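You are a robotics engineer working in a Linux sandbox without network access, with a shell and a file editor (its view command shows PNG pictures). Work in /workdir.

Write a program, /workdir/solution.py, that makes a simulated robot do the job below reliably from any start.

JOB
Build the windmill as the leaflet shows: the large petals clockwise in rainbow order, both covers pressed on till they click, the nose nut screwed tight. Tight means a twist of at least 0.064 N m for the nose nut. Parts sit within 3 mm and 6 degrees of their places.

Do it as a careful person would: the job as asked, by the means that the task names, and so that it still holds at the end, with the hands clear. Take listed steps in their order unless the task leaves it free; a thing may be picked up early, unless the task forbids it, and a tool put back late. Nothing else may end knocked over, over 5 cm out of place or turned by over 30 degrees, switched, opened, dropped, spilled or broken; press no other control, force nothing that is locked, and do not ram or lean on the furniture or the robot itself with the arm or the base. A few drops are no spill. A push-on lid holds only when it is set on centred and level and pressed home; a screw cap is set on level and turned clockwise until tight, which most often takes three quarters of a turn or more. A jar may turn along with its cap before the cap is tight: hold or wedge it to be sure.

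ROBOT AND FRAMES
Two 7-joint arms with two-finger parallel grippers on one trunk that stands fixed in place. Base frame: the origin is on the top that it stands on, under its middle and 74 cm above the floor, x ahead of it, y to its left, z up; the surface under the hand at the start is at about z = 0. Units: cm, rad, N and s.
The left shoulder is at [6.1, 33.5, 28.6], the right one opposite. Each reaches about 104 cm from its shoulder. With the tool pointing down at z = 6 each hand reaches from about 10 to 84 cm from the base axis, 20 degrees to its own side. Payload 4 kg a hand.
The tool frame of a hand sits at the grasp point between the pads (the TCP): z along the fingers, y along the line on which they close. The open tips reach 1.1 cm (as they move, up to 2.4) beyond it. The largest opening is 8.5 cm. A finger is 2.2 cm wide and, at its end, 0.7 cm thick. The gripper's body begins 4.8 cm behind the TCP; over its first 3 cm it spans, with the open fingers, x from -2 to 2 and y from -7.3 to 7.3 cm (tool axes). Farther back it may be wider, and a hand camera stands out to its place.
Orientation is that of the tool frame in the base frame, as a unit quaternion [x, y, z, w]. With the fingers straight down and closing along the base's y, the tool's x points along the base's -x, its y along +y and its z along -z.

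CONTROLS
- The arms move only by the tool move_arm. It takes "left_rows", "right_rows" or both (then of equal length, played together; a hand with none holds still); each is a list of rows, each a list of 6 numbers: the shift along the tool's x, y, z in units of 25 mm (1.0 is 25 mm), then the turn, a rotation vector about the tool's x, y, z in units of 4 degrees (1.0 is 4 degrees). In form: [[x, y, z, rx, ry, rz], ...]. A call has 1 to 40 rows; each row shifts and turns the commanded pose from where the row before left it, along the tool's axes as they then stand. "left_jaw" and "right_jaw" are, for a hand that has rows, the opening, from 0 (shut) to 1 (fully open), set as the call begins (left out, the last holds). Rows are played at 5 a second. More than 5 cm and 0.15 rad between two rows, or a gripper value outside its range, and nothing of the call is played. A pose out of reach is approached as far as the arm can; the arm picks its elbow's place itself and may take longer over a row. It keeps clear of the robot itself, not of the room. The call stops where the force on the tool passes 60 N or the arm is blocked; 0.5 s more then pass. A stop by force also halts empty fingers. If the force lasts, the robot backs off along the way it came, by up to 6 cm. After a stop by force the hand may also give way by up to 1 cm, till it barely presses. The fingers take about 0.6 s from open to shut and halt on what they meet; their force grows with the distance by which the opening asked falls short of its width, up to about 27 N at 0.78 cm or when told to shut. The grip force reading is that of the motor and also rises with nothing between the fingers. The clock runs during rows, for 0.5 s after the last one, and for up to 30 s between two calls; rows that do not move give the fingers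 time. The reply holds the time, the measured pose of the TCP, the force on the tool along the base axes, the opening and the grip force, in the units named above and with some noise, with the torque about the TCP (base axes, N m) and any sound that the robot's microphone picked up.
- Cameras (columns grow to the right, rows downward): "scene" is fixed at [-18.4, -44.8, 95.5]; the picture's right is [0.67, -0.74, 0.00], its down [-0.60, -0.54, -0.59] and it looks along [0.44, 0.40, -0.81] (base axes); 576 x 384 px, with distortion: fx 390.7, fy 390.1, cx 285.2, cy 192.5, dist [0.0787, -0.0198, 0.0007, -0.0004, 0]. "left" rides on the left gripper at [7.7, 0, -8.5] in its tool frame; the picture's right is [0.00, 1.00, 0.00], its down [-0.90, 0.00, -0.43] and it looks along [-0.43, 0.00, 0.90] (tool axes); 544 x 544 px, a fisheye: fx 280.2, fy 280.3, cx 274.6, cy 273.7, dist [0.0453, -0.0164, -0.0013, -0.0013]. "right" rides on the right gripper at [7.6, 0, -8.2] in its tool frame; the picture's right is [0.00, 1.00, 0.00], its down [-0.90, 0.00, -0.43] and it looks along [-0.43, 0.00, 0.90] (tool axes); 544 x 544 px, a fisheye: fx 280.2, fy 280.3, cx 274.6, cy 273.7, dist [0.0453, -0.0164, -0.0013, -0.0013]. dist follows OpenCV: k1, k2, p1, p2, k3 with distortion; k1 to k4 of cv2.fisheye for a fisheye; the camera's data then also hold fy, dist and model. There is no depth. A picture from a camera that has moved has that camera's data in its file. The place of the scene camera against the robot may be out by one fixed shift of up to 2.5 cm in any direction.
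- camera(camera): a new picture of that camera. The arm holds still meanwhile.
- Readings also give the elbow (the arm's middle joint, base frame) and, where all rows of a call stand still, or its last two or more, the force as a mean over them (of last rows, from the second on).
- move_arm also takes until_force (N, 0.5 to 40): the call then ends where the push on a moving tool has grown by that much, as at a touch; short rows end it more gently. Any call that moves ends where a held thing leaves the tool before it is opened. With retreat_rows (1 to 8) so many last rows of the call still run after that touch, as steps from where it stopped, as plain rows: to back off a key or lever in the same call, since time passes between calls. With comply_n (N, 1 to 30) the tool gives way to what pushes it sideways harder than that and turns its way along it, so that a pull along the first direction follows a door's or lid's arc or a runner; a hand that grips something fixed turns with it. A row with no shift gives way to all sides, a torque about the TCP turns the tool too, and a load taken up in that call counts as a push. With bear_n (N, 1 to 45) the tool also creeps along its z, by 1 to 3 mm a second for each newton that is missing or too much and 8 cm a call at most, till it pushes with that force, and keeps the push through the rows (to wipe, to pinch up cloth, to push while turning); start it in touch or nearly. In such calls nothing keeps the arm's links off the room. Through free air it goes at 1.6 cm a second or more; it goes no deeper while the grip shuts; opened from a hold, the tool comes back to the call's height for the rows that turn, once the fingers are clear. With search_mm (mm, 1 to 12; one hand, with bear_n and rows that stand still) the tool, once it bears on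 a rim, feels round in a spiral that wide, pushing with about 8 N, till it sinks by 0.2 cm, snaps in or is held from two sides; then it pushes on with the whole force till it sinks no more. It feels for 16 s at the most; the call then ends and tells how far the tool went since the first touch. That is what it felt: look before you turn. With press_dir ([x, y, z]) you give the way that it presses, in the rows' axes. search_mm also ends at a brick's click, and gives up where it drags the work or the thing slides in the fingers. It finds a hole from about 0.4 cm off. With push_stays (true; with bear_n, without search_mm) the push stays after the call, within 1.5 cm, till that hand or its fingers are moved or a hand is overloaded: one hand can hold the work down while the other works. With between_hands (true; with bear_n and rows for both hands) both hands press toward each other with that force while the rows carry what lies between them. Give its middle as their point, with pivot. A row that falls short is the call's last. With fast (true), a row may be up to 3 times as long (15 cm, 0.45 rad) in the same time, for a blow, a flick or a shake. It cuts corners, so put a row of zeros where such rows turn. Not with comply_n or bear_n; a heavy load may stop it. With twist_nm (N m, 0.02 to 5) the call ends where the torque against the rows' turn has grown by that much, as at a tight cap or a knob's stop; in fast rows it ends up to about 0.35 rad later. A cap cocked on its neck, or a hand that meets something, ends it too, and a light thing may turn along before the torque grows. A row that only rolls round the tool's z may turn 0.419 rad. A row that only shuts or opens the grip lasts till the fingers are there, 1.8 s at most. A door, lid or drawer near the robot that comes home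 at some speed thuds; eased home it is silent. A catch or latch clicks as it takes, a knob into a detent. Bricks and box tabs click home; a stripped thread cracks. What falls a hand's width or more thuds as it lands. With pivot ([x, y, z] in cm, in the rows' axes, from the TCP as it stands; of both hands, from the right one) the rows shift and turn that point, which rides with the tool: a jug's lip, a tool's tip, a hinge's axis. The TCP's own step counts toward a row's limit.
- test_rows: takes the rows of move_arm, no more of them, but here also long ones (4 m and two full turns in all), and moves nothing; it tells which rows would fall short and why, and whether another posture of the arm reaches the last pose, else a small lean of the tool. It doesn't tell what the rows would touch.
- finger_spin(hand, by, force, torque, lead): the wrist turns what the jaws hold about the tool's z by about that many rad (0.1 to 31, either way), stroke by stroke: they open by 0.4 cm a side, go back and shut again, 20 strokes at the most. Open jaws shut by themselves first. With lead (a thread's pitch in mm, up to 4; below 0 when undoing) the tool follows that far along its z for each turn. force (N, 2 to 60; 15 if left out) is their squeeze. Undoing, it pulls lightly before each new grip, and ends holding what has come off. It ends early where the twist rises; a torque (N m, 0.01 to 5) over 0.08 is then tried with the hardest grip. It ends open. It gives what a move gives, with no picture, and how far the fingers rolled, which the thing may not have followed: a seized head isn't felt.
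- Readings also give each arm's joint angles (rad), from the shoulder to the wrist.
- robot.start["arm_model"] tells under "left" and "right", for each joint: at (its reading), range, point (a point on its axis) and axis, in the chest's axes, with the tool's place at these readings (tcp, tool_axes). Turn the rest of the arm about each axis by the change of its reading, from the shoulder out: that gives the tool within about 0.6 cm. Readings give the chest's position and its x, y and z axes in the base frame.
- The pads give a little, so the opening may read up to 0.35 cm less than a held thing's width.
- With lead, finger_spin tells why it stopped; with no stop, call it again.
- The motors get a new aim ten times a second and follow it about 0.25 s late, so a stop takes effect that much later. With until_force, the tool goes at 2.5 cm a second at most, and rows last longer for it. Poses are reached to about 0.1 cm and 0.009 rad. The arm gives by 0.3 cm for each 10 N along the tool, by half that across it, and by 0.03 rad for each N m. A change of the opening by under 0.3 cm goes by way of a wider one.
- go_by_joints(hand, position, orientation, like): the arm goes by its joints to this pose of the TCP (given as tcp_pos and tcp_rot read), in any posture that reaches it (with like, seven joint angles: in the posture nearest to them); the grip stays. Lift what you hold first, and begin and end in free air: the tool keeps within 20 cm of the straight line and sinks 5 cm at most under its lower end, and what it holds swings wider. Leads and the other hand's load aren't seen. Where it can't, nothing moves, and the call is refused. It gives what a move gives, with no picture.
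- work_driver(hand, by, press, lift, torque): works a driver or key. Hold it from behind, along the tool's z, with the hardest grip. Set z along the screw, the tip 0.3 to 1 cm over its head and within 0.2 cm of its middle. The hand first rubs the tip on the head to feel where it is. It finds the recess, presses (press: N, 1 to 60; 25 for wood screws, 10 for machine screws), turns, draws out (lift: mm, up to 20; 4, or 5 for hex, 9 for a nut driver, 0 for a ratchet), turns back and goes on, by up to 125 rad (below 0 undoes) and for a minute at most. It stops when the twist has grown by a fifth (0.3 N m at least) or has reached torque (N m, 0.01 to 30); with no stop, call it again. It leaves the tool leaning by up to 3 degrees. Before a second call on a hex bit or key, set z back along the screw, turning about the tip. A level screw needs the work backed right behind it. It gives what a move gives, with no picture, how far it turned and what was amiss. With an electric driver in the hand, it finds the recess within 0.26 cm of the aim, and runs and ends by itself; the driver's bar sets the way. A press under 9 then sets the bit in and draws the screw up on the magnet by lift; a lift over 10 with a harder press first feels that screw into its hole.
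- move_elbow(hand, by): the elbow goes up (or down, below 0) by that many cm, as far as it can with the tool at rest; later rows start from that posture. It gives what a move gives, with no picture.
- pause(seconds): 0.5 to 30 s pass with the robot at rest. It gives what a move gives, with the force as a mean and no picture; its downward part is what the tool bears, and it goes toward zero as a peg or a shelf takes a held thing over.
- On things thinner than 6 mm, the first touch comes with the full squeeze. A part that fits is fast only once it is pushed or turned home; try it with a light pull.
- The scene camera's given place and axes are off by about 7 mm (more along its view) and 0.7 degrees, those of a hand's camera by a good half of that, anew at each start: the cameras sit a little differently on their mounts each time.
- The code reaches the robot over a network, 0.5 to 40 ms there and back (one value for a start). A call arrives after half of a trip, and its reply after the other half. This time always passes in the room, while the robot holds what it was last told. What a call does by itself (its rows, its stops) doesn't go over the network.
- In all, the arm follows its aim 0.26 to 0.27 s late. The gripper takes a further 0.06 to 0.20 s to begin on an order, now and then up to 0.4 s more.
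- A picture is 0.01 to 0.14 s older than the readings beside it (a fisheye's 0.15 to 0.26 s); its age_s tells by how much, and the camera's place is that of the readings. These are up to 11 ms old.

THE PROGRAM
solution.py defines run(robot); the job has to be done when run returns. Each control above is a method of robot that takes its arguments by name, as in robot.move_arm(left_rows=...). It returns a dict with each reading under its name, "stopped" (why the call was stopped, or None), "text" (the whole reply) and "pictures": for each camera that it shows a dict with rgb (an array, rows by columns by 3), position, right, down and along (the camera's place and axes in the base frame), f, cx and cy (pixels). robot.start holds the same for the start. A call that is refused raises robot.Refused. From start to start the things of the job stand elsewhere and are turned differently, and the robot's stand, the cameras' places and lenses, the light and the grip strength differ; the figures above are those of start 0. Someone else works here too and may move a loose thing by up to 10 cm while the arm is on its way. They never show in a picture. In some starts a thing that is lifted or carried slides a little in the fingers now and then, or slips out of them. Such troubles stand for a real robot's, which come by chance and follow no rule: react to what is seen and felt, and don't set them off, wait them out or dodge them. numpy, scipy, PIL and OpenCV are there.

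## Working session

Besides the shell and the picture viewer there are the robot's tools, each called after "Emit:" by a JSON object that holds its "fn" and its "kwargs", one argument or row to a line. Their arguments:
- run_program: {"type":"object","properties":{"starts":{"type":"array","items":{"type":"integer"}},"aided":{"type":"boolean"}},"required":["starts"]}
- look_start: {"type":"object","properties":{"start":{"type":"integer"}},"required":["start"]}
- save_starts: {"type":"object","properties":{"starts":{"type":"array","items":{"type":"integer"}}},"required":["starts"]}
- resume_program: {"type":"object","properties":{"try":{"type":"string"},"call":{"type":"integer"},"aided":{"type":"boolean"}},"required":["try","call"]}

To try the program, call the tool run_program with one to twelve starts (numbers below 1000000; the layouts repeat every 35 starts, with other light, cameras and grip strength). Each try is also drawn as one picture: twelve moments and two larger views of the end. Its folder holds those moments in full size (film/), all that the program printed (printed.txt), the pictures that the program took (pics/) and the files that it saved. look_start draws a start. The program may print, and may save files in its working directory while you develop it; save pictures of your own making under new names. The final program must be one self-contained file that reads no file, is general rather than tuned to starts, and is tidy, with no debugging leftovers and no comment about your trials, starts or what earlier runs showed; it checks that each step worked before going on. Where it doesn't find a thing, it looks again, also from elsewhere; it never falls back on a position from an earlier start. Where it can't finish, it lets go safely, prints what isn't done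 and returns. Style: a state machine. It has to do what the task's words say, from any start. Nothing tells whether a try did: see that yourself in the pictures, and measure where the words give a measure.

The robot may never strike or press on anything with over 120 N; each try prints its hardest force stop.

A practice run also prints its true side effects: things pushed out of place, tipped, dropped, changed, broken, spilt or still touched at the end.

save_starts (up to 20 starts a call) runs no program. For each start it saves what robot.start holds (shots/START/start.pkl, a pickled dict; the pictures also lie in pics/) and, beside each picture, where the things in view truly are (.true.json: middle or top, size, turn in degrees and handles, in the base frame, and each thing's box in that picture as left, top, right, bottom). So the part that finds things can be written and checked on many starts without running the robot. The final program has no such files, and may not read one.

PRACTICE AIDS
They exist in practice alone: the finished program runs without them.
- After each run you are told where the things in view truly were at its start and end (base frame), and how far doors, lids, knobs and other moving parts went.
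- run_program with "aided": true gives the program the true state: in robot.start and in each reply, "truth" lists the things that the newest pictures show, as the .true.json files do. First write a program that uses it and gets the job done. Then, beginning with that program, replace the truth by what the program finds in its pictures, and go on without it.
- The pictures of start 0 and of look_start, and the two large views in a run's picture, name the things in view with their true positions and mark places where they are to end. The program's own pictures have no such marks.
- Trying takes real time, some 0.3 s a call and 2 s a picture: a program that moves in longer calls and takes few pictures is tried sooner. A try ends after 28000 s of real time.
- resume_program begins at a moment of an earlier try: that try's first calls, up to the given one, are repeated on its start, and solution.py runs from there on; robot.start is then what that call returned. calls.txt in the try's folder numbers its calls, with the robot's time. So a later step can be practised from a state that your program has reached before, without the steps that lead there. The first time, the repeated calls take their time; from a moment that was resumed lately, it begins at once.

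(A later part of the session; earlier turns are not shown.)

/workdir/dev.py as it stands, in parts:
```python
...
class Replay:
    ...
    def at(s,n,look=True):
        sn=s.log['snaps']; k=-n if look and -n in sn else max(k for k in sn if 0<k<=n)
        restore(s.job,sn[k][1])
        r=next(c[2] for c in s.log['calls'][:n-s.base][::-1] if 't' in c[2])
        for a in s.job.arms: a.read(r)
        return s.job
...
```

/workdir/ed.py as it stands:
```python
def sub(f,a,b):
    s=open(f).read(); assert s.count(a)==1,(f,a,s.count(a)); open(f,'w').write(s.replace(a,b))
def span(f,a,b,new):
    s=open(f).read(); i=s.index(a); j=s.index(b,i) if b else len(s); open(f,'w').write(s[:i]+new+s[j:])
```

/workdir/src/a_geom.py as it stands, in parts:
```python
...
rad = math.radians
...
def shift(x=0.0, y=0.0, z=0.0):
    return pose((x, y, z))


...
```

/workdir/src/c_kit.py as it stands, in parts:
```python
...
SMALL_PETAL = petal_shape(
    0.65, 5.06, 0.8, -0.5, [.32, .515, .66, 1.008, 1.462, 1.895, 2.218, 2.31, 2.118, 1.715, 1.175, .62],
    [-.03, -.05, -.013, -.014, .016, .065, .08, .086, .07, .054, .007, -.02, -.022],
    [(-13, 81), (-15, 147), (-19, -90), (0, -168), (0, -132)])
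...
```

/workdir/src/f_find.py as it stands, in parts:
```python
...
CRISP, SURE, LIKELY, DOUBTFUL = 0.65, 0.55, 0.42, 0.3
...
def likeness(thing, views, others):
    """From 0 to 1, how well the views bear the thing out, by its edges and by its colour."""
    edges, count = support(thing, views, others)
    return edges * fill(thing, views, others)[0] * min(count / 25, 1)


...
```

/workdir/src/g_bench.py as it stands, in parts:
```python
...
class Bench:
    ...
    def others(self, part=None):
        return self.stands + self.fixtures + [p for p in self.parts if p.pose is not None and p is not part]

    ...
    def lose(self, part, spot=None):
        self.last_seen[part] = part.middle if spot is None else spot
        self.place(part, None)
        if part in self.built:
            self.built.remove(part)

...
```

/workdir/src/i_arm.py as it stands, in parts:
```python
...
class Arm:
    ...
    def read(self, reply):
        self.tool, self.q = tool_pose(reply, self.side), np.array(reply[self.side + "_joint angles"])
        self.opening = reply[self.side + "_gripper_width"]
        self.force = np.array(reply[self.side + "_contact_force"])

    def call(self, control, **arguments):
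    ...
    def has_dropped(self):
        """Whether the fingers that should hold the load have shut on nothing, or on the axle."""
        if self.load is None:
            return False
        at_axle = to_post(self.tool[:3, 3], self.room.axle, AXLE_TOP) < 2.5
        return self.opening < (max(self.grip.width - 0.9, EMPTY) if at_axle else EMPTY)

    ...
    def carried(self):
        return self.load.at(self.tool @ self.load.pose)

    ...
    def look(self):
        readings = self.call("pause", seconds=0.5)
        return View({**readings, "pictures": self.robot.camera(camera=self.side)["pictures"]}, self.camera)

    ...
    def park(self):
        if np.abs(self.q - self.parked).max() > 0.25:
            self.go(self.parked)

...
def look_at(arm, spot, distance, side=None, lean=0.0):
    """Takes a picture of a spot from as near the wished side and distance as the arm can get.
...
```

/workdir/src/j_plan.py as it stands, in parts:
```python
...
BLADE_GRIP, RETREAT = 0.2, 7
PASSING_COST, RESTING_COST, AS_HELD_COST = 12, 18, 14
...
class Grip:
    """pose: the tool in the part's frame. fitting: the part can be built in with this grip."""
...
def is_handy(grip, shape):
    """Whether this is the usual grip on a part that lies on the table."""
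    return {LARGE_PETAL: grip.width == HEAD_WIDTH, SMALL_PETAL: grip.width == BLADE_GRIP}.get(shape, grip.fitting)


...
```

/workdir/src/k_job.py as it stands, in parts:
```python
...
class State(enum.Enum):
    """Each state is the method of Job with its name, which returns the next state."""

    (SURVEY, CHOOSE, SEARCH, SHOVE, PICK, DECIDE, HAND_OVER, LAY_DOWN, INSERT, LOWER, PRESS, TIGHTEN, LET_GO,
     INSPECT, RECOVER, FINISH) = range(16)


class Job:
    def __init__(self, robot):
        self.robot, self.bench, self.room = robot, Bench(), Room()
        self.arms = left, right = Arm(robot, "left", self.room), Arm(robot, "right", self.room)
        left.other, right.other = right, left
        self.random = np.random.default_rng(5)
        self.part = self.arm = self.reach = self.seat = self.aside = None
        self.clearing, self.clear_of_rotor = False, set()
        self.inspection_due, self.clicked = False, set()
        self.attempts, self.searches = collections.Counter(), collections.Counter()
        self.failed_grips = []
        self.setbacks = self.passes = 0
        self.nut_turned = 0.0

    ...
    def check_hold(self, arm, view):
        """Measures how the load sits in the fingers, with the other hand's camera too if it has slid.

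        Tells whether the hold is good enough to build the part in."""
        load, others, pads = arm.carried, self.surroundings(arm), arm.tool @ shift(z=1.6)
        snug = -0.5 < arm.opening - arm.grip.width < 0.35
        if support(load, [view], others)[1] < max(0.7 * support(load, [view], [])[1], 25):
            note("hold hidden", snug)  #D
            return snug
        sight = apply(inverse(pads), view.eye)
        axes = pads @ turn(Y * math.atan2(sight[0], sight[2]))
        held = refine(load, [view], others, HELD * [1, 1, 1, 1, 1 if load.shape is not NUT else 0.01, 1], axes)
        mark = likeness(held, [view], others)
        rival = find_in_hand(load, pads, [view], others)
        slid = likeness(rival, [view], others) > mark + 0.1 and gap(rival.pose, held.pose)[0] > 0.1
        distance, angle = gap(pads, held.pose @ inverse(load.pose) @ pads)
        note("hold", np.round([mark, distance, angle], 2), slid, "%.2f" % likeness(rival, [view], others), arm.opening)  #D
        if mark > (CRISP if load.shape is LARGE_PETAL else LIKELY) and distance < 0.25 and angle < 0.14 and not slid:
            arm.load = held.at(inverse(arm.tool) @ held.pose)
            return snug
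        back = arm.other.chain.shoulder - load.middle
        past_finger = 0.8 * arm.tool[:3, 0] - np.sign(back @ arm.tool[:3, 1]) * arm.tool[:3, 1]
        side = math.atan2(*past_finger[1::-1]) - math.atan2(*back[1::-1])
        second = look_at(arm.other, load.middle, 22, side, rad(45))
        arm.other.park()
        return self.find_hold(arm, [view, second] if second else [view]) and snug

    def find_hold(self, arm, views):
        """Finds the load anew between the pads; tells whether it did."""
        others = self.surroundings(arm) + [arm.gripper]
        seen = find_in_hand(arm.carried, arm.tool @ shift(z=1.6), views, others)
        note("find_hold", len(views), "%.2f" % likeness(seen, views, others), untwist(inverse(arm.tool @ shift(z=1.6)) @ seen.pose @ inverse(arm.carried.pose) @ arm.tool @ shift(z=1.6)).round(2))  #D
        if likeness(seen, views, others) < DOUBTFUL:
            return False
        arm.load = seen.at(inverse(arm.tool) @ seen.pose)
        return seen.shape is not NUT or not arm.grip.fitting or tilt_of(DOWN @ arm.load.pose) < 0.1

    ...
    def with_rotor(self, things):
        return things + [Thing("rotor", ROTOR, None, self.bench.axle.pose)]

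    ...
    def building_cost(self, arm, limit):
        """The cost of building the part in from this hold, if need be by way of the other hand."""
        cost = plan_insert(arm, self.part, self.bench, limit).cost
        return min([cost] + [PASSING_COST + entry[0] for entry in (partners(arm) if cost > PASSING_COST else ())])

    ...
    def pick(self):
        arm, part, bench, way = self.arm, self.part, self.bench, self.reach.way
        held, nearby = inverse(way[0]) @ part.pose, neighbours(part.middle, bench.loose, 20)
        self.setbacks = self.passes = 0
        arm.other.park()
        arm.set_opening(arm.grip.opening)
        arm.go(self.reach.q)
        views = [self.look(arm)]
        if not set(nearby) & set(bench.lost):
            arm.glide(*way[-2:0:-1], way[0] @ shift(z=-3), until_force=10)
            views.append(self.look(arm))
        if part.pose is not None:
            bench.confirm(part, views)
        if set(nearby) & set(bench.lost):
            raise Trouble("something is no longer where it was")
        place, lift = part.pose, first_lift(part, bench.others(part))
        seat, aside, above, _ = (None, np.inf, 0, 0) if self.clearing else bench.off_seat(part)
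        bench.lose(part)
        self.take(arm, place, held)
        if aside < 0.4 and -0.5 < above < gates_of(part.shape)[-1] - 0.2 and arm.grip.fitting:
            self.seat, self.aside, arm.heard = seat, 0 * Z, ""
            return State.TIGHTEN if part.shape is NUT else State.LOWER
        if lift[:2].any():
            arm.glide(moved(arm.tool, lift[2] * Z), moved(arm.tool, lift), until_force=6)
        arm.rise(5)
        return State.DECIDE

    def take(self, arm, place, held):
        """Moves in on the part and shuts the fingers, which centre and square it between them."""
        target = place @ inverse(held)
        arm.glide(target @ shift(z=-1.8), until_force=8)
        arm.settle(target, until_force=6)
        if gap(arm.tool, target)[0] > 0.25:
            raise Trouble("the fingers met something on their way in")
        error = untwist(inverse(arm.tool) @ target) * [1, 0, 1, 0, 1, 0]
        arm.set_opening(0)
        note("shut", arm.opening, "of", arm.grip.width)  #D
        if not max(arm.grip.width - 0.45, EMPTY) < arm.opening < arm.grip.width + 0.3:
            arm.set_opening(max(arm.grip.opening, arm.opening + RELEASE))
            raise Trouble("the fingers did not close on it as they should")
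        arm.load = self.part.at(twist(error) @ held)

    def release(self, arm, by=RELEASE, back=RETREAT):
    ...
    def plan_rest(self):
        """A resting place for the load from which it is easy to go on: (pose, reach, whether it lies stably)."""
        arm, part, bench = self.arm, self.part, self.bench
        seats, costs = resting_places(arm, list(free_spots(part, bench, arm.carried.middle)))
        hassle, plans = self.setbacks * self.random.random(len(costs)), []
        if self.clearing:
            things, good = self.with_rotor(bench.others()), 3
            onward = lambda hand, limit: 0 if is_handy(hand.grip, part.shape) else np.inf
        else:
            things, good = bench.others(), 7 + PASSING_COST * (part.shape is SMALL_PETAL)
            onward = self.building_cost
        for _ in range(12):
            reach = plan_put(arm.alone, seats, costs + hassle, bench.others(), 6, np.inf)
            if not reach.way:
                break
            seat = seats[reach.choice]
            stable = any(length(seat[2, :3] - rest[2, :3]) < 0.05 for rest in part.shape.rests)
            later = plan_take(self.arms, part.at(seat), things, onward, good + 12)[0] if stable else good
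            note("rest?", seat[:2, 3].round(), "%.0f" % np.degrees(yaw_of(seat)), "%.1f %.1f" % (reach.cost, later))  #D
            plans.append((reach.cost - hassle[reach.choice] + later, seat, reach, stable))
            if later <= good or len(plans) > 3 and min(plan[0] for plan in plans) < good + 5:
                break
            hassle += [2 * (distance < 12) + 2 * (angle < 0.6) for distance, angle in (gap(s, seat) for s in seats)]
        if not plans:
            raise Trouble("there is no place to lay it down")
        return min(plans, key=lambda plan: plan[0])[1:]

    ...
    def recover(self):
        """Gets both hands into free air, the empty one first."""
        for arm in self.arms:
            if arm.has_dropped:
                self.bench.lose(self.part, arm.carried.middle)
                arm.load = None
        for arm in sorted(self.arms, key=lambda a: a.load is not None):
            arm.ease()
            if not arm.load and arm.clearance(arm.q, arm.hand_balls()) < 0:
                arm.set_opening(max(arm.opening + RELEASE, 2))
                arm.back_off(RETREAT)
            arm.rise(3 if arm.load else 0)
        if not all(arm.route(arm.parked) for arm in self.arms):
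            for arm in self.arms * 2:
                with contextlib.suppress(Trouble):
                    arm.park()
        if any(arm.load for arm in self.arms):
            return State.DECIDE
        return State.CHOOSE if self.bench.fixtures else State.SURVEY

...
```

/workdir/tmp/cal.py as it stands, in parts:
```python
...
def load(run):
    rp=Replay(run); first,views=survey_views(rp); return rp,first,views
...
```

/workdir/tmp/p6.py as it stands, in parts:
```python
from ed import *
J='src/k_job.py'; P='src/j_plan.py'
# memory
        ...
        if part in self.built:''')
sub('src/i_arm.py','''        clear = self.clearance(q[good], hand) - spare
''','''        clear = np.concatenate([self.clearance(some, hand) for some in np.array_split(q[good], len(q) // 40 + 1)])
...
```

```bash
cd /workdir && cat src/f_find.py src/g_bench.py
```

```text
# ----------------------------------------------------------------------------------------------
# Finding the things on the table
# ----------------------------------------------------------------------------------------------

CRISP, SURE, LIKELY, DOUBTFUL = 0.65, 0.55, 0.42, 0.3
LYING = 0.9


def share(views, points, colours):
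    """For each row of points, the share of those in sight that show one of the colours."""
    hits = seen = 0
    for view in views:
        pixels = view.pixels(points)
        shown = ~lookup(view.blind, pixels)
        hits = hits + (shown & np.isin(lookup(view.colours, pixels), colours)).sum(-1)
        seen = seen + shown.sum(-1)
    return hits / np.maximum(seen, points.shape[-2] / 2)


def placed(poses, points):
    return points @ np.swapaxes(poses[:, :3, :3], 1, 2) + poses[:, None, :3, 3]


def around(place, span, turns):
    steps = np.linspace(-span, span, 9)
    return np.array([place @ shift(x, y) @ turn(Z * rad(a)) for x in steps for y in steps for a in turns])


def patches(mask):
    """The middles and sizes of a mask's patches."""
    stats, centres = cv2.connectedComponentsWithStats(mask.astype(np.uint8))[2:]
    return zip(centres[1:], stats[1:, cv2.CC_STAT_AREA])


def find_cradle(views):
    """The cradle is a dark plate under the stick's green block."""
    plate = box(np.arange(4.5, 16.5), (-2.7, -2.1, 2.1, 2.7), [0.58])
    beside = box(np.arange(-2, 17, 2), (-4.3, 4.3), [0])
    block = box((-0.8, 0.6, 1.2, 1.9), (-0.8, 0.8), [AXLE_FOOT])

    def scores(poses):
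        return (share(views, placed(poses, plate), BROWN) + share(views, placed(poses, block), GREEN)
                - share(views, placed(poses, beside), BROWN))

    spots = []
    for view in views:
        for pixel, size in patches(grown(grown((view.colours == GREEN) & ~view.blind, -1), 1)):
            spot, right, down = view.on_level(pixel + np.array([[0, 0], [1, 0], [0, 1]]), AXLE_FOOT)
            if view.rays(pixel)[2] < -0.4 and 2 < size * length(np.cross(right - spot, down - spot)) < 16:
                spots.append(spot)
    if not spots:
        return None
    poses = np.array([shift(*s[:2]) @ turn(Z * rad(a)) @ shift(-0.55) for s in spots for a in range(0, 360, 6)])
    poses = around(poses[scores(poses).argmax()], 1.2, (-3, -1.5, 0, 1.5, 3))
    marks = scores(poses)
    if marks.max() < 1.1:
        return None
    return refine(Thing("cradle", CRADLE, None, poses[marks.argmax()]), views, slack=STANDING)


def find_leaflet(views, cradle):
    """The leaflet stands behind the cradle, to the left: it is where the wood ends."""
    foot = np.r_[box([-9.65], np.arange(-21, 22, 3), [0]), box(np.arange(-8, 0, 1.5), (-21, 21), [0])]
    out = np.where(foot[:, :1] < -9, -X, np.sign(foot[:, 1:2]) * Y)
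    place = cradle.pose @ shift(30, 29)
    for span in (8, 2.4, 0.8):
        poses = around(place, span, np.linspace(-span, span, 5) * 1.5)
        outside, inside = (share(views, placed(poses, foot + k * span * out), (WOOD, BROWN)) for k in (0.3, -0.3))
        place = poses[(outside - inside).argmax()]
    return refine(Thing("leaflet", LEAFLET, None, place), views, slack=STANDING)


def find_racks(views, cradle):
    """The three low racks stand beside the cradle."""
    racks = []
    for shape, place in ((LARGE_RACK, shift(-0.5, 19)), (LARGE_RACK, shift(-0.5, -19)),
                         (SMALL_RACK, shift(14.5, -17) @ turn(Z * np.pi / 2))):
        poses = around(cradle.pose @ place, 1.6, (-2, 0, 2))
        marks = share(views, placed(poses, shape.skin[0]), BROWN)
        racks.append(refine(Thing("rack", shape, BROWN, poses[marks.argmax()]), views, slack=STANDING))
    return racks


class Table:
    """What the views show together at one level above the table, cell by cell."""

    CELL = 0.4

    def __init__(self, views, low, high, level, screens):
        self.low, self.level, self.screens = np.asarray(low)[:2], level, screens
        counts = ((np.asarray(high)[:2] - self.low) / self.CELL).astype(int)
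        cells = self.spot(np.stack(np.meshgrid(*map(np.arange, counts)), -1))
        self.votes = np.zeros(cells.shape[:2] + (len(COLOURS),))
        for view in views:
            pixels, sight = view.pixels(cells), view.eye - cells
            weight = ~lookup(view.blind | view.covered(screens), pixels) * unit(sight)[..., 2] ** 2 / length(sight)
            self.votes += weight[..., None] * np.eye(len(COLOURS))[lookup(view.colours, pixels)]
        self.votes /= self.votes.sum(-1, keepdims=True) + 0.002

    def spot(self, cell):
        return np.concatenate([self.low + cell * self.CELL, np.full_like(cell[..., :1], self.level, float)], -1)

    def spots(self, thing, known):
        """Where a patch of about the right size has the thing's colour and belongs to nothing known."""
        taken = np.zeros(self.votes.shape[:2], bool)
        for other in known:
            if other.colour in (*AKIN.get(thing.colour, ()), thing.colour, None):
                cells = np.round((other.cloud[:, :2] - self.low) / self.CELL).astype(int)
                cells = cells[((cells >= 0) & (cells < taken.shape[::-1])).all(1)]
                taken[cells[:, 1], cells[:, 0]] = True
        votes = self.votes[..., thing.colour] + (thing.colour == WHITE) * self.votes[..., BLACK]
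        area = length(thing.shape.skin[1]).sum() / 4
        return [self.spot(middle) for middle, size in patches((votes > 0.4) & ~grown(taken, 1))
                if 0.12 < size * self.CELL ** 2 / area < 4]


def clearest(views, spot, known, count):
    """The views that show a spot best, from different sides."""
    around_it = spot + circle(2.0, 0, 8)
    marks = np.array([(~lookup(v.blind | v.covered(known), v.pixels(around_it))).mean() ** 2
                      * max(unit(v.eye - spot)[2], 0) ** 0.5 / length(v.eye - spot) for v in views])
    sights, chosen = np.array([unit(v.eye - spot) for v in views]), []
    while len(chosen) < count and marks.max() > 0.002:
        chosen.append(views[marks.argmax()])
        marks *= np.clip(length(sights - sights[marks.argmax()]) / 0.35, 0, 1)
    return chosen


def neighbours(spot, things, reach):
    return [t for t in things if length(t.middle - spot) < t.shape.radius + reach]


def fill(thing, views, others):
    """The share of the thing's outline that shows its colour, and how many pixels were looked at."""
    own = whole = 0
    for view in views:
        shown = view.silhouette(thing.shape, thing.pose, -1) & ~view.blind
        matching = view.showing(thing.colour)
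        own += (shown & matching).sum()
        whole += (shown & (matching | ~view.covered(others))).sum()
    return own / max(whole, 1), whole


def likeness(thing, views, others):
    """From 0 to 1, how well the views bear the thing out, by its edges and by its colour."""
    edges, count = support(thing, views, others)
    return edges * fill(thing, views, others)[0] * min(count / 25, 1)


def is_outlined(thing, views, others):
    """Whether the views show the thing's edges, whatever its colour: in the shade, white takes on the wood's."""
    return support(Thing(thing.name, thing.shape, None, thing.pose), views, others)[0] > 0.45


def overlaps(thing, others):
    skin = apply(thing.pose, thing.shape.skin[0])
    return any((other.distances(skin) < 0.1).mean() > 0.3 for other in others)


def silhouette_score(thing, spot, views, screens):
    """A function that tells for many poses near a spot how well they cover what has the thing's colour."""
    windows = []
    for view in views:
        evidence = np.where(view.showing(thing.colour), 1.0, np.where(view.colours == WOOD, -1.0, -0.6))
        evidence[view.blind | view.covered(screens)] = -0.05
        windows.append(Window(view, evidence.astype(np.float32), spot, 1.5 * thing.shape.radius + 2))
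    return lambda poses: sum(window.scores(thing.shape, poses) for window in windows)


def search(thing, spot, views, known, upright):
    """The poses near a spot that explain the views best, as (likeness, pose)."""
    shape, random, raised = thing.shape, np.random.default_rng(3), spot[2] > LYING
    covering = silhouette_score(thing, spot, views, [k for k in known if k.colour == thing.colour])

    def score(poses):
        return covering(poses) * (1 if raised else 1 - 0.02 * lowest_point(shape, poses))

    def settle(poses, ceiling=2.6):
        if upright:
            return np.array([shift(*p[:2, 3]) for p in poses])
        lowest = lowest_point(shape, poses)
        poses[:, 2, 3] += np.clip(lowest, 0, AXLE_TOP if raised else ceiling) - lowest
        return poses

    turns = np.array([(turn(Z * rad(a)) @ rest)[:3, :3] for rest in shape.rests for a in range(0, 360, 12)])
    any_turns = Rotation.random(1200, random).as_matrix()
    turns = turns[:1].repeat(200, 0) if upright else np.r_[turns.repeat(6, 0), any_turns]
    poses = np.array([pose(spot - r @ shape.middle, r) for r in turns])
    poses[:, :3, 3] += random.normal(size=(len(poses), 3)) * (0.2 + 0.1 * shape.radius)
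    rounds = [(120, 10, 1), (60, 15, 1), (40, 20, 0.6), (25, 25, 0.4), (20, 25, 0.2)]
    poses = climb(shape, settle(poses, 0), score, settle, rounds[3:] if upright else rounds)
    near = neighbours(spot, known, shape.radius + 8)
    if fill(thing.at(poses[0]), views, near)[0] < 0.6:
        return []
    variants = [poses[0] @ turn(Z * a) for a in shape.phases] + [poses[0] @ flip for flip in shape.lookalikes]
    if not upright:
        variants += poses[1:3]
    fits = [refine(thing.at(p), views, near, STANDING if upright else FREE) for p in variants]
    return [(likeness(fit, views, near), fit.pose) for fit in fits if not overlaps(fit, near)]


def find(thing, table, views, known):
    """The pose in which the thing lies at a level, or None. On the table, round things are first tried upright."""
    found, raised = [], table.level > LYING
    enough = LIKELY + 0.08 * raised
    for upright in (False,) if thing.shape.blades or raised else (True, False):
        handicap = 0.1 if found else 0.0
        for spot in table.spots(thing, known):
            chosen = clearest(views, spot, table.screens, 3)
            if len(chosen) > 1:
                found += [(mark - handicap, place) for mark, place in search(thing, spot, chosen, known, upright)]
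        found = sorted((pair for pair in found if pair[0] > enough), key=lambda pair: -pair[0])
        if found and found[0][0] > SURE:
            break
    return found[0][1] if found else None


def find_in_hand(load, pads, views, others):
    """A held thing that has slid or swung between the pads."""
    steps, swings = np.linspace(-1.2, 1.2, 9), np.linspace(-0.9, 0.9, 13)
    poses = np.array([shift(x, 0, z) @ turn(Y * a) for x in steps for z in steps for a in swings])
    poses = pads @ poses @ inverse(pads) @ load.pose
    screens = [t for t in others if t.colour in (None, load.colour)]
    best = poses[np.argsort(-silhouette_score(load, load.middle, views, screens)(poses))[:4]]
    fits = [refine(load.at(p), views, others, SLIPPED, pads) for p in (load.pose, *best)]
    return max(fits, key=lambda fit: likeness(fit, views, others))


# ----------------------------------------------------------------------------------------------
# What is known of the work: which parts lie where, which are built in, and where the rest belong
# ----------------------------------------------------------------------------------------------

RAINBOW = {"red": RED, "orange": ORANGE, "yellow": YELLOW, "green": GREEN, "blue": BLUE, "purple": PURPLE}
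LEVELS = {COLLAR: AXLE_FOOT, LARGE_HUB: 4.0, LARGE_COVER: 7.53, SMALL_HUB: 9.06, SMALL_COVER: 12.6, NUT: 14.3}
HUBS = {LARGE_PETAL: LARGE_HUB, SMALL_PETAL: SMALL_HUB}
SPINS = [turn(Z * rad(a)) for a in range(0, 360, 15)]
TABLE_LOW, TABLE_HIGH = np.array([-41, -61, 0]), np.array([41.5, 63, 0])


def kit():
    """The parts, in the leaflet's order."""
    return [Thing("collar", COLLAR, BLACK), Thing("large hub", LARGE_HUB, WHITE),
            *(Thing(f"{name} petal", LARGE_PETAL, colour) for name, colour in RAINBOW.items()),
            Thing("large cover", LARGE_COVER, YELLOW), Thing("small hub", SMALL_HUB, TEAL),
            *(Thing(f"small petal {k}", SMALL_PETAL, WHITE) for k in (1, 2, 3)),
            Thing("small cover", SMALL_COVER, BLUE), Thing("nose nut", NUT, RED)]


class Bench:
    """A part has no pose while it is lost or in a hand. Spots where something unseen may lie are shunned."""

    def __init__(self):
        self.parts, self.built = kit(), []
        self.sockets, self.last_seen, self.shunned = {}, {}, []
        self.sightings = collections.defaultdict(list)
        self.axle = self.leaflet = None
        self.stands = [Thing("mast", MAST, None, np.eye(4))]
        self.stands += [Thing("plinth", PLINTH, None, shift(6, y)) for y in (33, -33)]
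        self.fixtures = []

    @property
    def foot(self):
        return self.axle.pose[:3, 3]

    @property
    def loose(self):
        return [p for p in self.parts if p not in self.built and p.pose is not None]

    @property
    def lost(self):
        return [p for p in self.parts if p.pose is None]

    @property
    def waiting(self):
        return [p for p in self.parts if p not in self.built]

    def others(self, part=None):
        return self.stands + self.fixtures + [p for p in self.parts if p.pose is not None and p is not part]

    def near(self, part, reach=12):
        return neighbours(part.middle, self.others(part), part.shape.radius + reach)

    def hub_of(self, petal):
        return next(p for p in self.parts if p.shape is HUBS[petal.shape])

    def petals_of(self, hub):
        return [p for p in self.built if HUBS.get(p.shape) is hub.shape]

    def free_sockets(self, petal):
        """The sockets that a petal may go in. Clockwise from above, their numbers fall."""
        hub = self.hub_of(petal)
        taken = [self.sockets[p] for p in self.petals_of(hub)]
        if petal.shape is LARGE_PETAL and taken:
            order = list(RAINBOW.values())
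            return [(taken[0] + order.index(self.petals_of(hub)[0].colour) - order.index(petal.colour)) % 6]
        return [k for k in range(len(SOCKETS[hub.shape])) if k not in taken]

    def seats(self, part):
        """The poses in which a part may end."""
        if part.shape in HUBS:
            hub = self.hub_of(part)
            return [hub.pose @ SOCKETS[hub.shape][k] for k in self.free_sockets(part)]
        return [shift(*self.foot[:2], LEVELS[part.shape]) @ spin for spin in SPINS]

    def off_seat(self, part):
        """The seat that a part is nearest to, with its distance from it sideways and upward, and its lean."""
        seat = min(self.seats(part), key=lambda s: sum(gap(s, part.pose)))
        away = (part.pose - seat)[:3, 3]
        lean = gap(seat, part.pose)[1] if part.shape.blades else tilt_of(part.pose)
        return seat, length(away[:2]), away[2], lean

    def build_in(self, part, seat):
        if part.shape in HUBS:
            hub = self.hub_of(part)
            self.sockets[part] = int(np.argmin([gap(hub.pose @ s, seat)[0] for s in SOCKETS[hub.shape]]))
        part.pose = seat
        self.built.append(part)

    def lose(self, part, spot=None):
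        self.last_seen[part] = part.middle if spot is None else spot
        self.place(part, None)
        if part in self.built:
            self.built.remove(part)

    def calibrate(self, cradle, views):
        """Places the fixed things, and with them the cameras on their mounts. Tells whether the axle bears it out."""
        block = Thing("block", BLOCK, GREEN, cradle.pose)
        for reach in np.geomspace(20, 4, 10):
            adjust_mounts([block], [STANDING], views, reach)
        cradle = refine(cradle.at(block.pose), views, slack=STANDING)
        self.axle, self.leaflet = Thing("axle", AXLE, None, cradle.pose), find_leaflet(views, cradle)
        self.fixtures = [cradle, self.axle, self.leaflet, *find_racks(views, cradle)]
        for reach in np.geomspace(5, 1.6, 10):
            adjust_mounts(self.fixtures, [STANDING] * len(self.fixtures), views, reach)
        note("axle", self.foot, support(self.axle, views, [cradle]))  #D
        return support(self.axle, views, [cradle])[0] > 0.62

    def find_in_seat(self, part, views):
        """Looks whether a lost part has ended where it belongs."""
        fits = [refine(part.at(seat), views, self.others(), FREE / 3) for seat in self.seats(part)[:8]]
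        marks = [likeness(fit, views, self.others()) for fit in fits]
        note("in seat?", np.round(marks, 2))  #D
        if max(marks) > LIKELY:
            self.place(part, fits[np.argmax(marks)].pose)

    def find_parts(self, views):
        """Looks for the lost parts all over the table, then on the windmill: coloured ones first, big before small."""
        screens, span = [self.leaflet] + self.stands, np.array([16, 16, 0])
        regions = [(TABLE_LOW, TABLE_HIGH, LYING, screens + self.built)]
        regions += [(-span, span, level, screens) for level in (4, 7, 10, 13, 16)]
        for low, high, level, hiding in regions:
            table = Table(views, self.foot + low, self.foot + high, level, hiding) if self.lost else None
            for part in sorted(self.lost, key=lambda p: (p.colour in (WHITE, BLACK), -p.shape.radius)):
                self.place(part, find(part, table, views, self.others(part)))
                for view in views if part.pose is not None else ():
                    self.remember(part, view, [])

    def place(self, part, where):
        if part.shape is COLLAR and where is not None and where[2, 2] < 0:
            where = where @ pose(2 * COLLAR.middle) @ turn(X * np.pi)
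        part.pose, self.sightings[part] = where, []

    def remember(self, part, view, screens):
        """Keeps the few best views of a part where it lies. Tells whether this one speaks against its place."""
        whole = view.silhouette(part.shape, part.pose, -1).sum()
        others = self.others(part) + screens
        matching, shown = fill(part, [view], others)
        framed = view.camera.inside(view.pixels(apply(part.pose, part.shape.corners))).all()
        if not framed or shown < max(0.6 * whole, 40):
            return False
        if matching > 0.8:
            self.sightings[part] = clearest(self.sightings[part] + [view], part.middle, [], 4)
        return matching < (0.35 if part.colour == WHITE else 0.55) and not is_outlined(part, [view], others)

    def notice(self, view, screens):
        """Gives up the loose parts that the view does not show where they were."""
        for part in self.loose:
            if length(part.middle - view.eye) < 45 and self.remember(part, view, screens):
                self.lose(part)

    def confirm(self, part, views):
        """Corrects a loose part's pose by views from near by, or gives it up if they do not show it there."""
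        others = self.near(part)
        if not part.shape.blades and tilt_of(part.pose) < 0.02 and part.pose[2, 3] < 0.05:
            seen = refine(part, views, others, STANDING)
        else:
            close = refine(part, views, others)
            firm = refine(close, views + [v for v in self.sightings[part] if v not in views], others)
            seen = firm if likeness(firm, views, others) > likeness(close, views, others) - 0.12 else close
        note("confirm", "%.2f" % likeness(seen, views, others), support(seen, views, others)[1], "%.2f" % support(Thing("", part.shape, None, seen.pose), views, others)[0], untwist(inverse(part.pose) @ seen.pose).round(2))  #D
        shown = likeness(seen, views, others) > DOUBTFUL or is_outlined(seen, views, others)
        if shown and gap(seen.pose, part.pose)[0] < 0.6:
            part.pose = seen.pose
        else:
            self.lose(part)

    def follow_hub(self, hub, views, screens):
        """Finds how far a hub has turned on the axle, and its petals with it. Tells whether the hub may be there."""
        petals, count = self.petals_of(hub), len(SOCKETS[hub.shape])
        others = self.near(hub) + screens
        fits = [refine(hub, views, others, SPINNING)]
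        if likeness(fits[0], views, others) < SURE:
            yaws = np.arange(-np.pi / count, np.pi / count, rad(8))
            fits += [refine(hub.at(hub.pose @ turn(Z * yaw)), views, others, SPINNING) for yaw in yaws]
        marks = [likeness(fit, views, others) for fit in fits]
        if max(marks) < DOUBTFUL:
            note("hub not seen", np.round(max(marks), 2))  #D
            return max(marks) > DOUBTFUL / 2 or support(hub, views, others)[1] < 100
        yaws = yaw_of(fits[np.argmax(marks)].pose) - yaw_of(hub.pose) + 2 * np.pi / count * np.arange(count)
        changes = [hub.pose @ turn(Z * yaw) @ inverse(hub.pose) for yaw in yaws]
        telling = [p for p in petals if all(screen.colour != p.colour for screen in screens)]
        fills = np.array([sum(fill(p.at(change @ p.pose), views, screens)[0] for p in telling) for change in changes])
        change = changes[np.argmax(fills + 0.25 * len(petals) * (np.arange(count) == 0))]
        note("hub", np.round(max(marks), 2), np.round(yaw_of(change), 3), fills.round(1))  #D
        for thing in [hub] + petals:
            thing.pose = change @ thing.pose
        return True

    def is_seated(self, part, views, tolerance, if_hidden):
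        """Whether the views show a part in its seat, at most so much too high."""
        others = self.near(part)
        fits = [refine(part.at(moved(part.pose, up * Z)), views, others, FREE / 3) for up in (0, 0.5)]
        seen = max(fits, key=lambda fit: likeness(fit, views, others) + 0.05 * (fit is fits[0]))
        away = (seen.pose - part.pose)[:3, 3]
        note("seated?", part.name, "%.2f" % likeness(seen, views, others), support(seen, views, others)[1], away.round(2), untwist(inverse(part.pose) @ seen.pose)[3:].round(2))  #D
        if support(seen, views, others)[1] < 25:
            return if_hidden
        enough = SURE if part.shape.blades else LIKELY
        return likeness(seen, views, others) > enough and length(away[:2]) < 0.45 and -0.5 < away[2] < tolerance
```

```bash
cd /workdir && cat src/e_fit.py; sed -n 95,152p src/h_chain.py
```

```text
# ----------------------------------------------------------------------------------------------
# Fitting shapes to pictures
# ----------------------------------------------------------------------------------------------

@dataclass(eq=False)
class Thing:
    name: str
    shape: Shape
    colour: int | None
    pose: np.ndarray | None = None

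    @property
    def middle(self):
        return apply(self.pose, self.shape.middle)

    @property
    def cloud(self):
        return apply(self.pose, self.shape.cloud)

    def at(self, place):
        return Thing(self.name, self.shape, self.colour, place)

    def distances(self, points):
        return self.shape.distances(apply(inverse(self.pose), points))


# How far a fit may stray from its first guess: three shifts and three turns.
FREE = np.array([1, 1, 1, 0.3, 0.3, 0.3])
STANDING = np.array([1, 1, 1e-4, 1e-5, 1e-5, 0.3])
SPINNING = np.array([0.02, 0.02, 0.03, 0.002, 0.002, 0.3])
HELD = np.array([0.2, 0.03, 0.008, 0.01, 0.1, 0.01])
SLIPPED = np.array([0.6, 0.06, 0.6, 0.05, 0.3, 0.05])


def visible_edges(thing, view, others):
    """Which edge points of a thing the view shows, and which of those lie on an outline."""
    shape, eye = thing.shape, apply(inverse(thing.pose), view.eye)
    facing = [(unit(eye - shape.points) * n).sum(1) for n in shape.normals]
    outline = facing[0] * facing[1] < 0
    edge_on = shape.sharp & (np.abs(facing).sum(0) < 0.2)
    chosen = np.flatnonzero(outline & ~edge_on | shape.sharp & (np.minimum(*facing) > 0.2))
    points = apply(thing.pose, shape.points[chosen])
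    shown = ~lookup(view.blind, view.pixels(points))
    for other in [thing, *others]:
        back = inverse(other.pose)
        shown[shown] = ~other.shape.hits(apply(back, view.eye), apply(back, points[shown]), 0.1)
    return chosen[shown], outline[chosen[shown]]


def find_edges(thing, view, others, reach):
    """Searches across each visible edge. Gives the points, their image normals, offsets and weights."""
    chosen, outline = visible_edges(thing, view, others)
    points = apply(thing.pose, thing.shape.points[chosen])
    if not len(points):
        return points, np.zeros((0, 2)), np.zeros(0), np.zeros(0)
    axes, pixels = thing.pose[:3, :3].T, view.pixels(points)
    along = unit(view.pixels(points + 0.01 * thing.shape.tangents[chosen] @ axes) - pixels)
    across = along[:, ::-1] * [-1, 1]
    outward = view.pixels(points + 0.01 * thing.shape.outward[chosen] @ axes) - pixels
    across *= np.where((across * outward).sum(1) < 0, -1, 1)[:, None]
    steps = np.arange(-reach - 1, reach + 1.01, 0.5)
    line = pixels[:, None] + across[:, None] * steps[:, None]
    profile = sum(sample(view.smooth, line + k * along[:, None]) for k in (-1, 0, 1)) / 3
    change, steps = profile[:, 2:] - profile[:, :-2], steps[1:-1]
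    if thing.colour not in (None, BLACK, BROWN):
        shade = unit(profile[:, 1:-1])
        shadow = shade * (change * shade).sum(-1, keepdims=True)
        change = np.where(outline[:, None, None], 2 * change - 1.3 * shadow, change)
    strength = length(change)
    peaks = (strength[:, 1:-1] >= strength[:, 2:]) & (strength[:, 1:-1] > strength[:, :-2])
    merit = peaks * strength[:, 1:-1] * np.exp(-0.5 * (steps[1:-1] / (0.7 * reach)) ** 2)
    if thing.colour is not None:
        own = view.showing(thing.colour)
        merit *= lookup(own, line[:, 2:-2] - 1.5 * across[:, None]) | lookup(own, line[:, 2:-2] - 3 * across[:, None])
    rows, best = np.arange(len(points)), merit.argmax(1) + 1
    before, top, after = (strength[rows, best + k] for k in (-1, 0, 1))
    offsets = steps[best] + np.clip(0.25 * (before - after) / np.minimum(before - 2 * top + after, -1e-6), -0.5, 0.5)
    return points, across, offsets, np.clip((top - 2) / 10, 0, 1) * (merit.max(1) > 0)


def edge_equations(thing, view, others, reach, axes):
    """Rows that tie small moves of the thing along some axes, and of the camera's mount, to the offsets seen."""
    points, across, offsets, weights = find_edges(thing, view, others, reach)
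    pixels = view.pixels(points)
    slopes = np.stack([((view.pixels(points + 1e-4 * e) - pixels) * across).sum(1) / 1e-4 for e in np.eye(3)], 1)
    rows = []
    for frame, sign in ((axes, 1), (view.pose, -1)):
        local = slopes @ frame[:3, :3] * sign
        rows += [local, np.cross(apply(inverse(frame), points), local)]
    spacing = min(1.0, 20 / length(view.eye - thing.middle))
    return np.concatenate(rows, 1), offsets, weights * spacing / (1 + (offsets / (reach / 4)) ** 2)


def refine(thing, views, others=(), slack=FREE, axes=None, reaches=(5, 4, 3, 2, 2, 1.6)):
    """The thing, moved so that its edges lie on those in the views. The slack is along its own axes or the given."""
    axes = thing.pose if axes is None else axes
    held, change = inverse(axes) @ thing.pose, np.eye(4)
    for reach in reaches:
        normal = np.diag(1 / slack ** 2)
        wanted = -normal @ untwist(change)
        for view in views:
            rows, offsets, weights = edge_equations(thing, view, others, reach, axes @ change)
            normal = normal + rows[:, :6].T @ (rows[:, :6] * weights[:, None])
            wanted = wanted + rows[:, :6].T @ (offsets * weights)
        change = change @ twist(np.linalg.solve(normal, wanted))
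        thing = thing.at(axes @ change @ held)
    return thing


def support(thing, views, others=()):
    """The share of the thing's visible edges that the views bear out, and how many were looked at."""
    found = [find_edges(thing, view, others, 2.0)[2:] for view in views]
    offsets, weights = (np.concatenate(column) for column in zip(*found))
    return (np.minimum(2 * weights, 1) * np.exp(-(offsets / 1.1) ** 2)).sum() / max(len(offsets), 1), len(offsets)


def adjust_mounts(things, slacks, views, reach):
    """One step that moves the things and the cameras' mounts together onto the edges in all views."""
    cameras = list(dict.fromkeys(view.camera for view in views))
    normal = np.diag(1 / np.concatenate(slacks + [np.array([0.1] * 3 + [0.01] * 3)] * len(cameras)) ** 2)
    wanted = np.zeros(len(normal))
    for k, thing in enumerate(things):
        near = [t for t in things if t is not thing and length(t.middle - thing.middle) < 14 + t.shape.radius]
        for view in views:
            rows, offsets, weights = edge_equations(thing, view, near, reach, thing.pose)
            at = np.r_[6 * k + np.arange(6), 6 * (len(things) + cameras.index(view.camera)) + np.arange(6)]
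            normal[np.ix_(at, at)] += rows.T @ (rows * weights[:, None])
            wanted[at] += rows.T @ (offsets * weights)
    steps = np.linalg.solve(normal, wanted).reshape(-1, 6)
    for thing, step in zip(things, steps):
        thing.pose = thing.pose @ twist(step)
    for camera, step in zip(cameras, steps[len(things):]):
        camera.mount = camera.mount @ twist(step)


def mount_from_fingers(view):
    """A first correction of the camera's place: the shift that lays the gripper's outline on its picture."""
    shape = gripper_in_view(view.opening)
    gripper = Thing("gripper", shape, None, view.tool)
    light = np.log(view.smooth[..., 0] + 12)
    for span, width in ((1.8, 8), (0.6, 4), (0.2, 2), (0.07, 1.5)):
        to_camera = inverse(view.camera.mount)
        pixels = view.camera.pixels(apply(to_camera, shape.points))
        mask = view.silhouette(shape, gripper.pose).astype(np.float32)
        slope = np.stack(np.gradient(cv2.GaussianBlur(mask, (0, 0), 2))[::-1], -1)
        rim = lookup(grown(mask, 1) & ~grown(mask, -1), pixels) & view.camera.inside(pixels, 25) & (pixels[:, 1] < 490)
        outward = -unit(lookup(slope, pixels[rim]))
        shifts = np.array(list(itertools.product(np.linspace(-span, span, 13), repeat=3)))
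        moved_rim = view.camera.pixels(apply(to_camera, shape.points[rim]) - shifts[:, None])
        blurred = cv2.GaussianBlur(light, (0, 0), width / 2)
        contrast = sample(blurred, moved_rim + width * outward) - sample(blurred, moved_rim - width * outward)
        view.camera.mount = view.camera.mount @ pose(shifts[np.clip(contrast, -0.3, 1).mean(1).argmax()])


class Window:
    """A small, undistorted cut from a map of evidence, looking at one spot."""

    SIZE = 96

    def __init__(self, view, evidence, spot, radius):
        ahead = unit(spot - view.eye)
        right = unit(np.cross(view.pose[:3, 1], ahead))
        self.axes = np.array([right, np.cross(ahead, right), ahead], np.float32)
        self.eye = view.eye.astype(np.float32)
        self.focal = self.SIZE / 2 / min(radius / length(spot - view.eye), 1.5)
        flat = (np.stack(np.meshgrid(*[np.arange(self.SIZE)] * 2), -1) - self.SIZE / 2) / self.focal
        rays = np.concatenate([flat, np.ones_like(flat[..., :1])], -1) @ self.axes
        self.evidence = cv2.GaussianBlur(sample(evidence, view.pixels(view.eye + rays)), (0, 0), 0.9)

    def scores(self, shape, poses):
        """For each pose, the evidence summed over the area that the shape would cover."""
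        points, normals = shape.skin
        turns = self.axes @ poses[:, :3, :3].astype(np.float32)
        local = turns @ points.T + ((poses[:, :3, 3].astype(np.float32) - self.eye) @ self.axes.T)[..., None]
        scale = np.float32(self.focal) / np.maximum(local[:, 2], 1)
        seen = cv2.remap(self.evidence, local[:, 0] * scale + self.SIZE / 2, local[:, 1] * scale + self.SIZE / 2,
                         cv2.INTER_LINEAR, borderValue=-0.5)
        return (seen * np.abs(turns[:, 2] @ normals.T)).sum(1) / 2


def jiggled(shape, poses, distance, angle, random):
    """The poses, shifted and turned at random about the shape's middle."""
    size = random.random((len(poses), 1)) + 0.2
    out = poses.copy()
    turns = Rotation.from_rotvec(random.normal(size=(len(poses), 3)) * angle * size).as_matrix()
    out[:, :3, :3] = turns @ poses[:, :3, :3]
    out[:, :3, 3] += (poses - out)[:, :3, :3] @ shape.middle + random.normal(size=(len(poses), 3)) * distance * size
    return out


def lowest_point(shape, poses):
    return (poses[..., 2, :3] @ shape.corners.T).min(-1) + poses[..., 2, 3]


def climb(shape, poses, score, settle, rounds):
    """Improves the best of many poses side by side, and gives the distinct ones, best first."""
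    random = np.random.default_rng(1)
    scores = score(poses)
    for keep, tries, scale in rounds:
        order = np.argsort(-scores)[:keep]
        poses, scores = poses[order], scores[order]
        distance, angle = scale * (0.15 + 0.07 * shape.radius), 0.25 * scale
        rivals = settle(jiggled(shape, np.repeat(poses, tries, 0), distance, angle, random))
        marks = score(rivals).reshape(-1, tries)
        better = marks.max(1) > scores
        poses[better] = rivals[np.arange(len(poses)) * tries + marks.argmax(1)][better]
        scores = np.maximum(scores, marks.max(1))
    distinct = []
    for candidate in poses[np.argsort(-scores)]:
        corners = apply(candidate, shape.corners)
        if all(cKDTree(apply(d, shape.corners)).query(corners)[0].max() > 0.3 + 0.1 * shape.radius for d in distinct):
            distinct.append(candidate)
    return distinct
        return np.concatenate([np.stack(arm, -2), hand], -2), np.r_[ARM_RADII, on_hand[:, 3]]


def between(start, goal, step, angle):
    """Evenly spaced poses on the straight way from one pose to another, the goal included."""
    spin = turn_vector(inverse(start) @ goal)
    way = goal[:3, 3] - start[:3, 3]
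    n = max(1, math.ceil(max(length(way) / step, length(spin) / angle)))
    return [moved(start @ turn(spin * k / n), way * k / n) for k in range(1, n + 1)]


def to_box(points, low, high):
    return length(np.maximum(np.maximum(low - points, points - high), 0))


def to_post(points, foot, top):
    return to_box(points, np.r_[foot[:2], 0], np.r_[foot[:2], top])


class Room:
    """What the arms keep away from. The walls are known by their distance from the cradle."""

    LEFT_WALL, FAR_WALL = 64.5, 43.0

    def __init__(self):
        self.axle = None
        self.leaflet = None
        self.rotor_top = 0.0

    def to_walls(self, points):
        if self.axle is None:
            return np.minimum(41 - points[..., 1], 68 - points[..., 0])
        return np.minimum(self.axle[1] + self.LEFT_WALL - points[..., 1], self.axle[0] + self.FAR_WALL - points[..., 0])

    def to_leaflet(self, points):
        if self.leaflet is not None:
            return LEAFLET.distances(apply(inverse(self.leaflet), points))
        if self.axle is None:
            return to_box(points, (47, -99, 0), (99, 99, 27))
        return to_box(points, self.axle + [18, 3, 0], self.axle + [45, 58, 27])

    def to_mast(self, points):
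        """The mast counts as a wall from its place backward, so that no arm reaches round behind it."""
        foot = np.minimum(to_post(points, np.zeros(2), 1) - 5.2, to_box(points, (-12, -3.5, 0), (7.2, 3.5, 10)))
        return np.minimum(foot, to_box(points, (-99, 0, 0), (-2, 0, 120)) - 2.5)

    def to_table_edge(self, points):
        return np.minimum(points - self.axle - TABLE_LOW, self.axle + TABLE_HIGH - points)[..., :2].min(-1)

    def to_windmill(self, points):
        if self.axle is None:
            return points[..., 2] - 17
        aside = length(points[..., :2] - self.axle[:2])
        rotor = np.hypot(np.maximum(aside - 13.5, 0), np.maximum(points[..., 2] - self.rotor_top, 0))
        return np.minimum(to_post(points, self.axle, 16) - 1.3, rotor)

    def to_furniture(self, points):
        return np.minimum(np.minimum(self.to_walls(points), self.to_leaflet(points)), self.to_mast(points))
```

```bash
cd /workdir && cat > tmp/p7.py <<'E'
from ed import *
f='src/k_job.py'
sub(f,"""     INSPECT, RECOVER, FINISH) = range(16)""","""     INSPECT, RECOVER, CHECK_FINGERS, FINISH) = range(17)""")
sub(f,"self.part = self.arm = self.reach = self.seat = self.aside = None","self.part = self.arm = self.reach = self.seat = self.aside = self.slipped = None")
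sub(f,"""        back = arm.other.chain.shoulder - load.middle
        past_finger = 0.8 * arm.tool[:3, 0] - np.sign(back @ arm.tool[:3, 1]) * arm.tool[:3, 1]
        side = math.atan2(*past_finger[1::-1]) - math.atan2(*back[1::-1])
        second = look_at(arm.other, load.middle, 22, side, rad(45))
        arm.other.park()
        return self.find_hold(arm, [view, second] if second else [view]) and snug

    def find_hold(self, arm, views):""","""        return self.find_hold(arm, [view] + self.look_at_load(arm)) and snug

    def look_at_load(self, arm):
        \"\"\"A picture of an arm's load by the other hand, past the nearer finger, if it can get there.\"\"\"
        back = arm.other.chain.shoulder - arm.carried.middle
        past_finger = 0.8 * arm.tool[:3, 0] - np.sign(back @ arm.tool[:3, 1]) * arm.tool[:3, 1]
        side = math.atan2(*past_finger[1::-1]) - math.atan2(*back[1::-1])
        view = look_at(arm.other, arm.carried.middle, 22, side, rad(45))
        arm.other.park()
        return [view] if view else []

    def find_hold(self, arm, views, enough=DOUBTFUL):""")
sub(f,"        if likeness(seen, views, others) < DOUBTFUL:\n            return False\n        arm.load","        if likeness(seen, views, others) < enough:\n            return False\n        arm.load")
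sub(f,"""                self.bench.lose(self.part, arm.carried.middle)
                arm.load = None
        for arm in sorted""","""                self.bench.lose(self.part, arm.carried.middle)
                self.slipped, arm.load = arm.load if arm.grip.width == BLADE_GRIP else None, None
        for arm in sorted""")
sub(f,"""            return State.DECIDE
        return State.CHOOSE if self.bench.fixtures else State.SURVEY
""","""            return State.DECIDE
        if self.slipped:
            return State.CHECK_FINGERS
        return State.CHOOSE if self.bench.fixtures else State.SURVEY

    def check_fingers(self):
        \"\"\"A thin blade that has left the pads may hang on a finger. If it does, the other hand takes it off.\"\"\"
        arm, held, self.slipped = self.arm, self.slipped, None
        arm.load, arm.grip = held, Grip(arm.grip.pose, 0, 0, False)
        views = [arm.look()] + self.look_at_load(arm)
        for side in (0, -1, 1):
            arm.load = held.at(shift(y=side * (arm.opening / 2 + 0.65)) @ held.pose)
            if self.find_hold(arm, views, LIKELY):
                return State.HAND_OVER
        arm.load = None
        return State.CHOOSE
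""")
span(f,"        if self.clearing:\n            things, good","        for _ in range(12):\n            reach = plan_put","""        things = self.with_rotor(bench.others()) if self.clearing else bench.others()
        good = 3 if self.clearing else 7 + PASSING_COST * (part.shape is SMALL_PETAL)

        def onward(hand, limit):
            if self.clearing:
                return 0 if is_handy(hand.grip, part.shape) else np.inf
            return self.building_cost(hand, limit)

""")
sub('src/i_arm.py',"        if self.load is None:\n            return False\n        at_axle","        if self.load is None or not self.grip.width:\n            return False\n        at_axle")
E
cat ed.py; PYTHONPATH=. python3 tmp/p7.py; grep -n "def plan_rest" -A16 src/k_job.py
cat > tmp/t23.py <<'E'
exec(open('dev.py').read())
rp=Replay('021_start19')
job=rp.at(564); arm=job.arms[1]; held=arm.load
for n in (564,571,574,577,581):
    v=rp.view(n); r=rp.call(n-1)[2]
    for a in job.arms: a.read(r)
    for side in (0,-1,1):
        arm.load=held.at(shift(y=side*.65)@held.pose); print(n,side,job.find_hold(arm,[v],LIKELY))
E
python3 tmp/t23.py
```

```text
def sub(f,a,b):
    s=open(f).read(); assert s.count(a)==1,(f,a,s.count(a)); open(f,'w').write(s.replace(a,b))
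def span(f,a,b,new):
    s=open(f).read(); i=s.index(a); j=s.index(b,i) if b else len(s); open(f,'w').write(s[:i]+new+s[j:])
361:    def plan_rest(self):
362-        """A resting place for the load from which it is easy to go on: (pose, reach, whether it lies stably)."""
363-        arm, part, bench = self.arm, self.part, self.bench
364-        seats, costs = resting_places(arm, list(free_spots(part, bench, arm.carried.middle)))
365-        hassle, plans = self.setbacks * self.random.random(len(costs)), []
366-        things = self.with_rotor(bench.others()) if self.clearing else bench.others()
367-        good = 3 if self.clearing else 7 + PASSING_COST * (part.shape is SMALL_PETAL)
368-
369-        def onward(hand, limit):
370-            if self.clearing:
371-                return 0 if is_handy(hand.grip, part.shape) else np.inf
372-            return self.building_cost(hand, limit)
373-
374-        for _ in range(12):
375-            reach = plan_put(arm.alone, seats, costs + hassle, bench.others(), 6, np.inf)
376-            if not reach.way:
377-                break
    find_hold 1 0.14 [-1.18 -0.01 -0.56 -0.    0.3   0.  ]
564 0 False
    find_hold 1 0.08 [-0.89  0.   -0.94  0.    0.28 -0.  ]
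564 -1 False
    find_hold 1 0.13 [-0.9  -0.01 -1.18 -0.    0.46  0.  ]
564 1 False
    find_hold 1 0.04 [-0.91 -0.   -0.85 -0.    0.33  0.  ]
571 0 False
    find_hold 1 0.00 [-0. -0. -0.  0.  0.  0.]
571 -1 False
    find_hold 1 0.05 [-1.2   0.   -1.2  -0.    0.45  0.  ]
571 1 False
    find_hold 1 0.03 [-0.9   0.   -0.92  0.    0.29 -0.  ]
574 0 False
    find_hold 1 0.00 [-0.  0.  0. -0.  0.  0.]
574 -1 False
    find_hold 1 0.04 [-0.9  -0.   -1.2  -0.    0.45  0.  ]
574 1 False
    find_hold 1 0.00 [-0.  0.  0.  0. -0.  0.]
577 0 False
    find_hold 1 0.11 [-0.29  0.    0.38 -0.    0.91 -0.  ]
577 -1 False
    find_hold 1 0.01 [-1.2 -0.   0.3 -0.  -0.3  0. ]
577 1 False
    find_hold 1 0.04 [ 0.34 -0.   -1.14 -0.   -0.29  0.  ]
581 0 False
    find_hold 1 0.00 [-0. -0. -0.  0. -0.  0.]
581 -1 False
    find_hold 1 0.03 [-1.2   0.    0.29  0.   -0.3  -0.  ]
581 1 False
```

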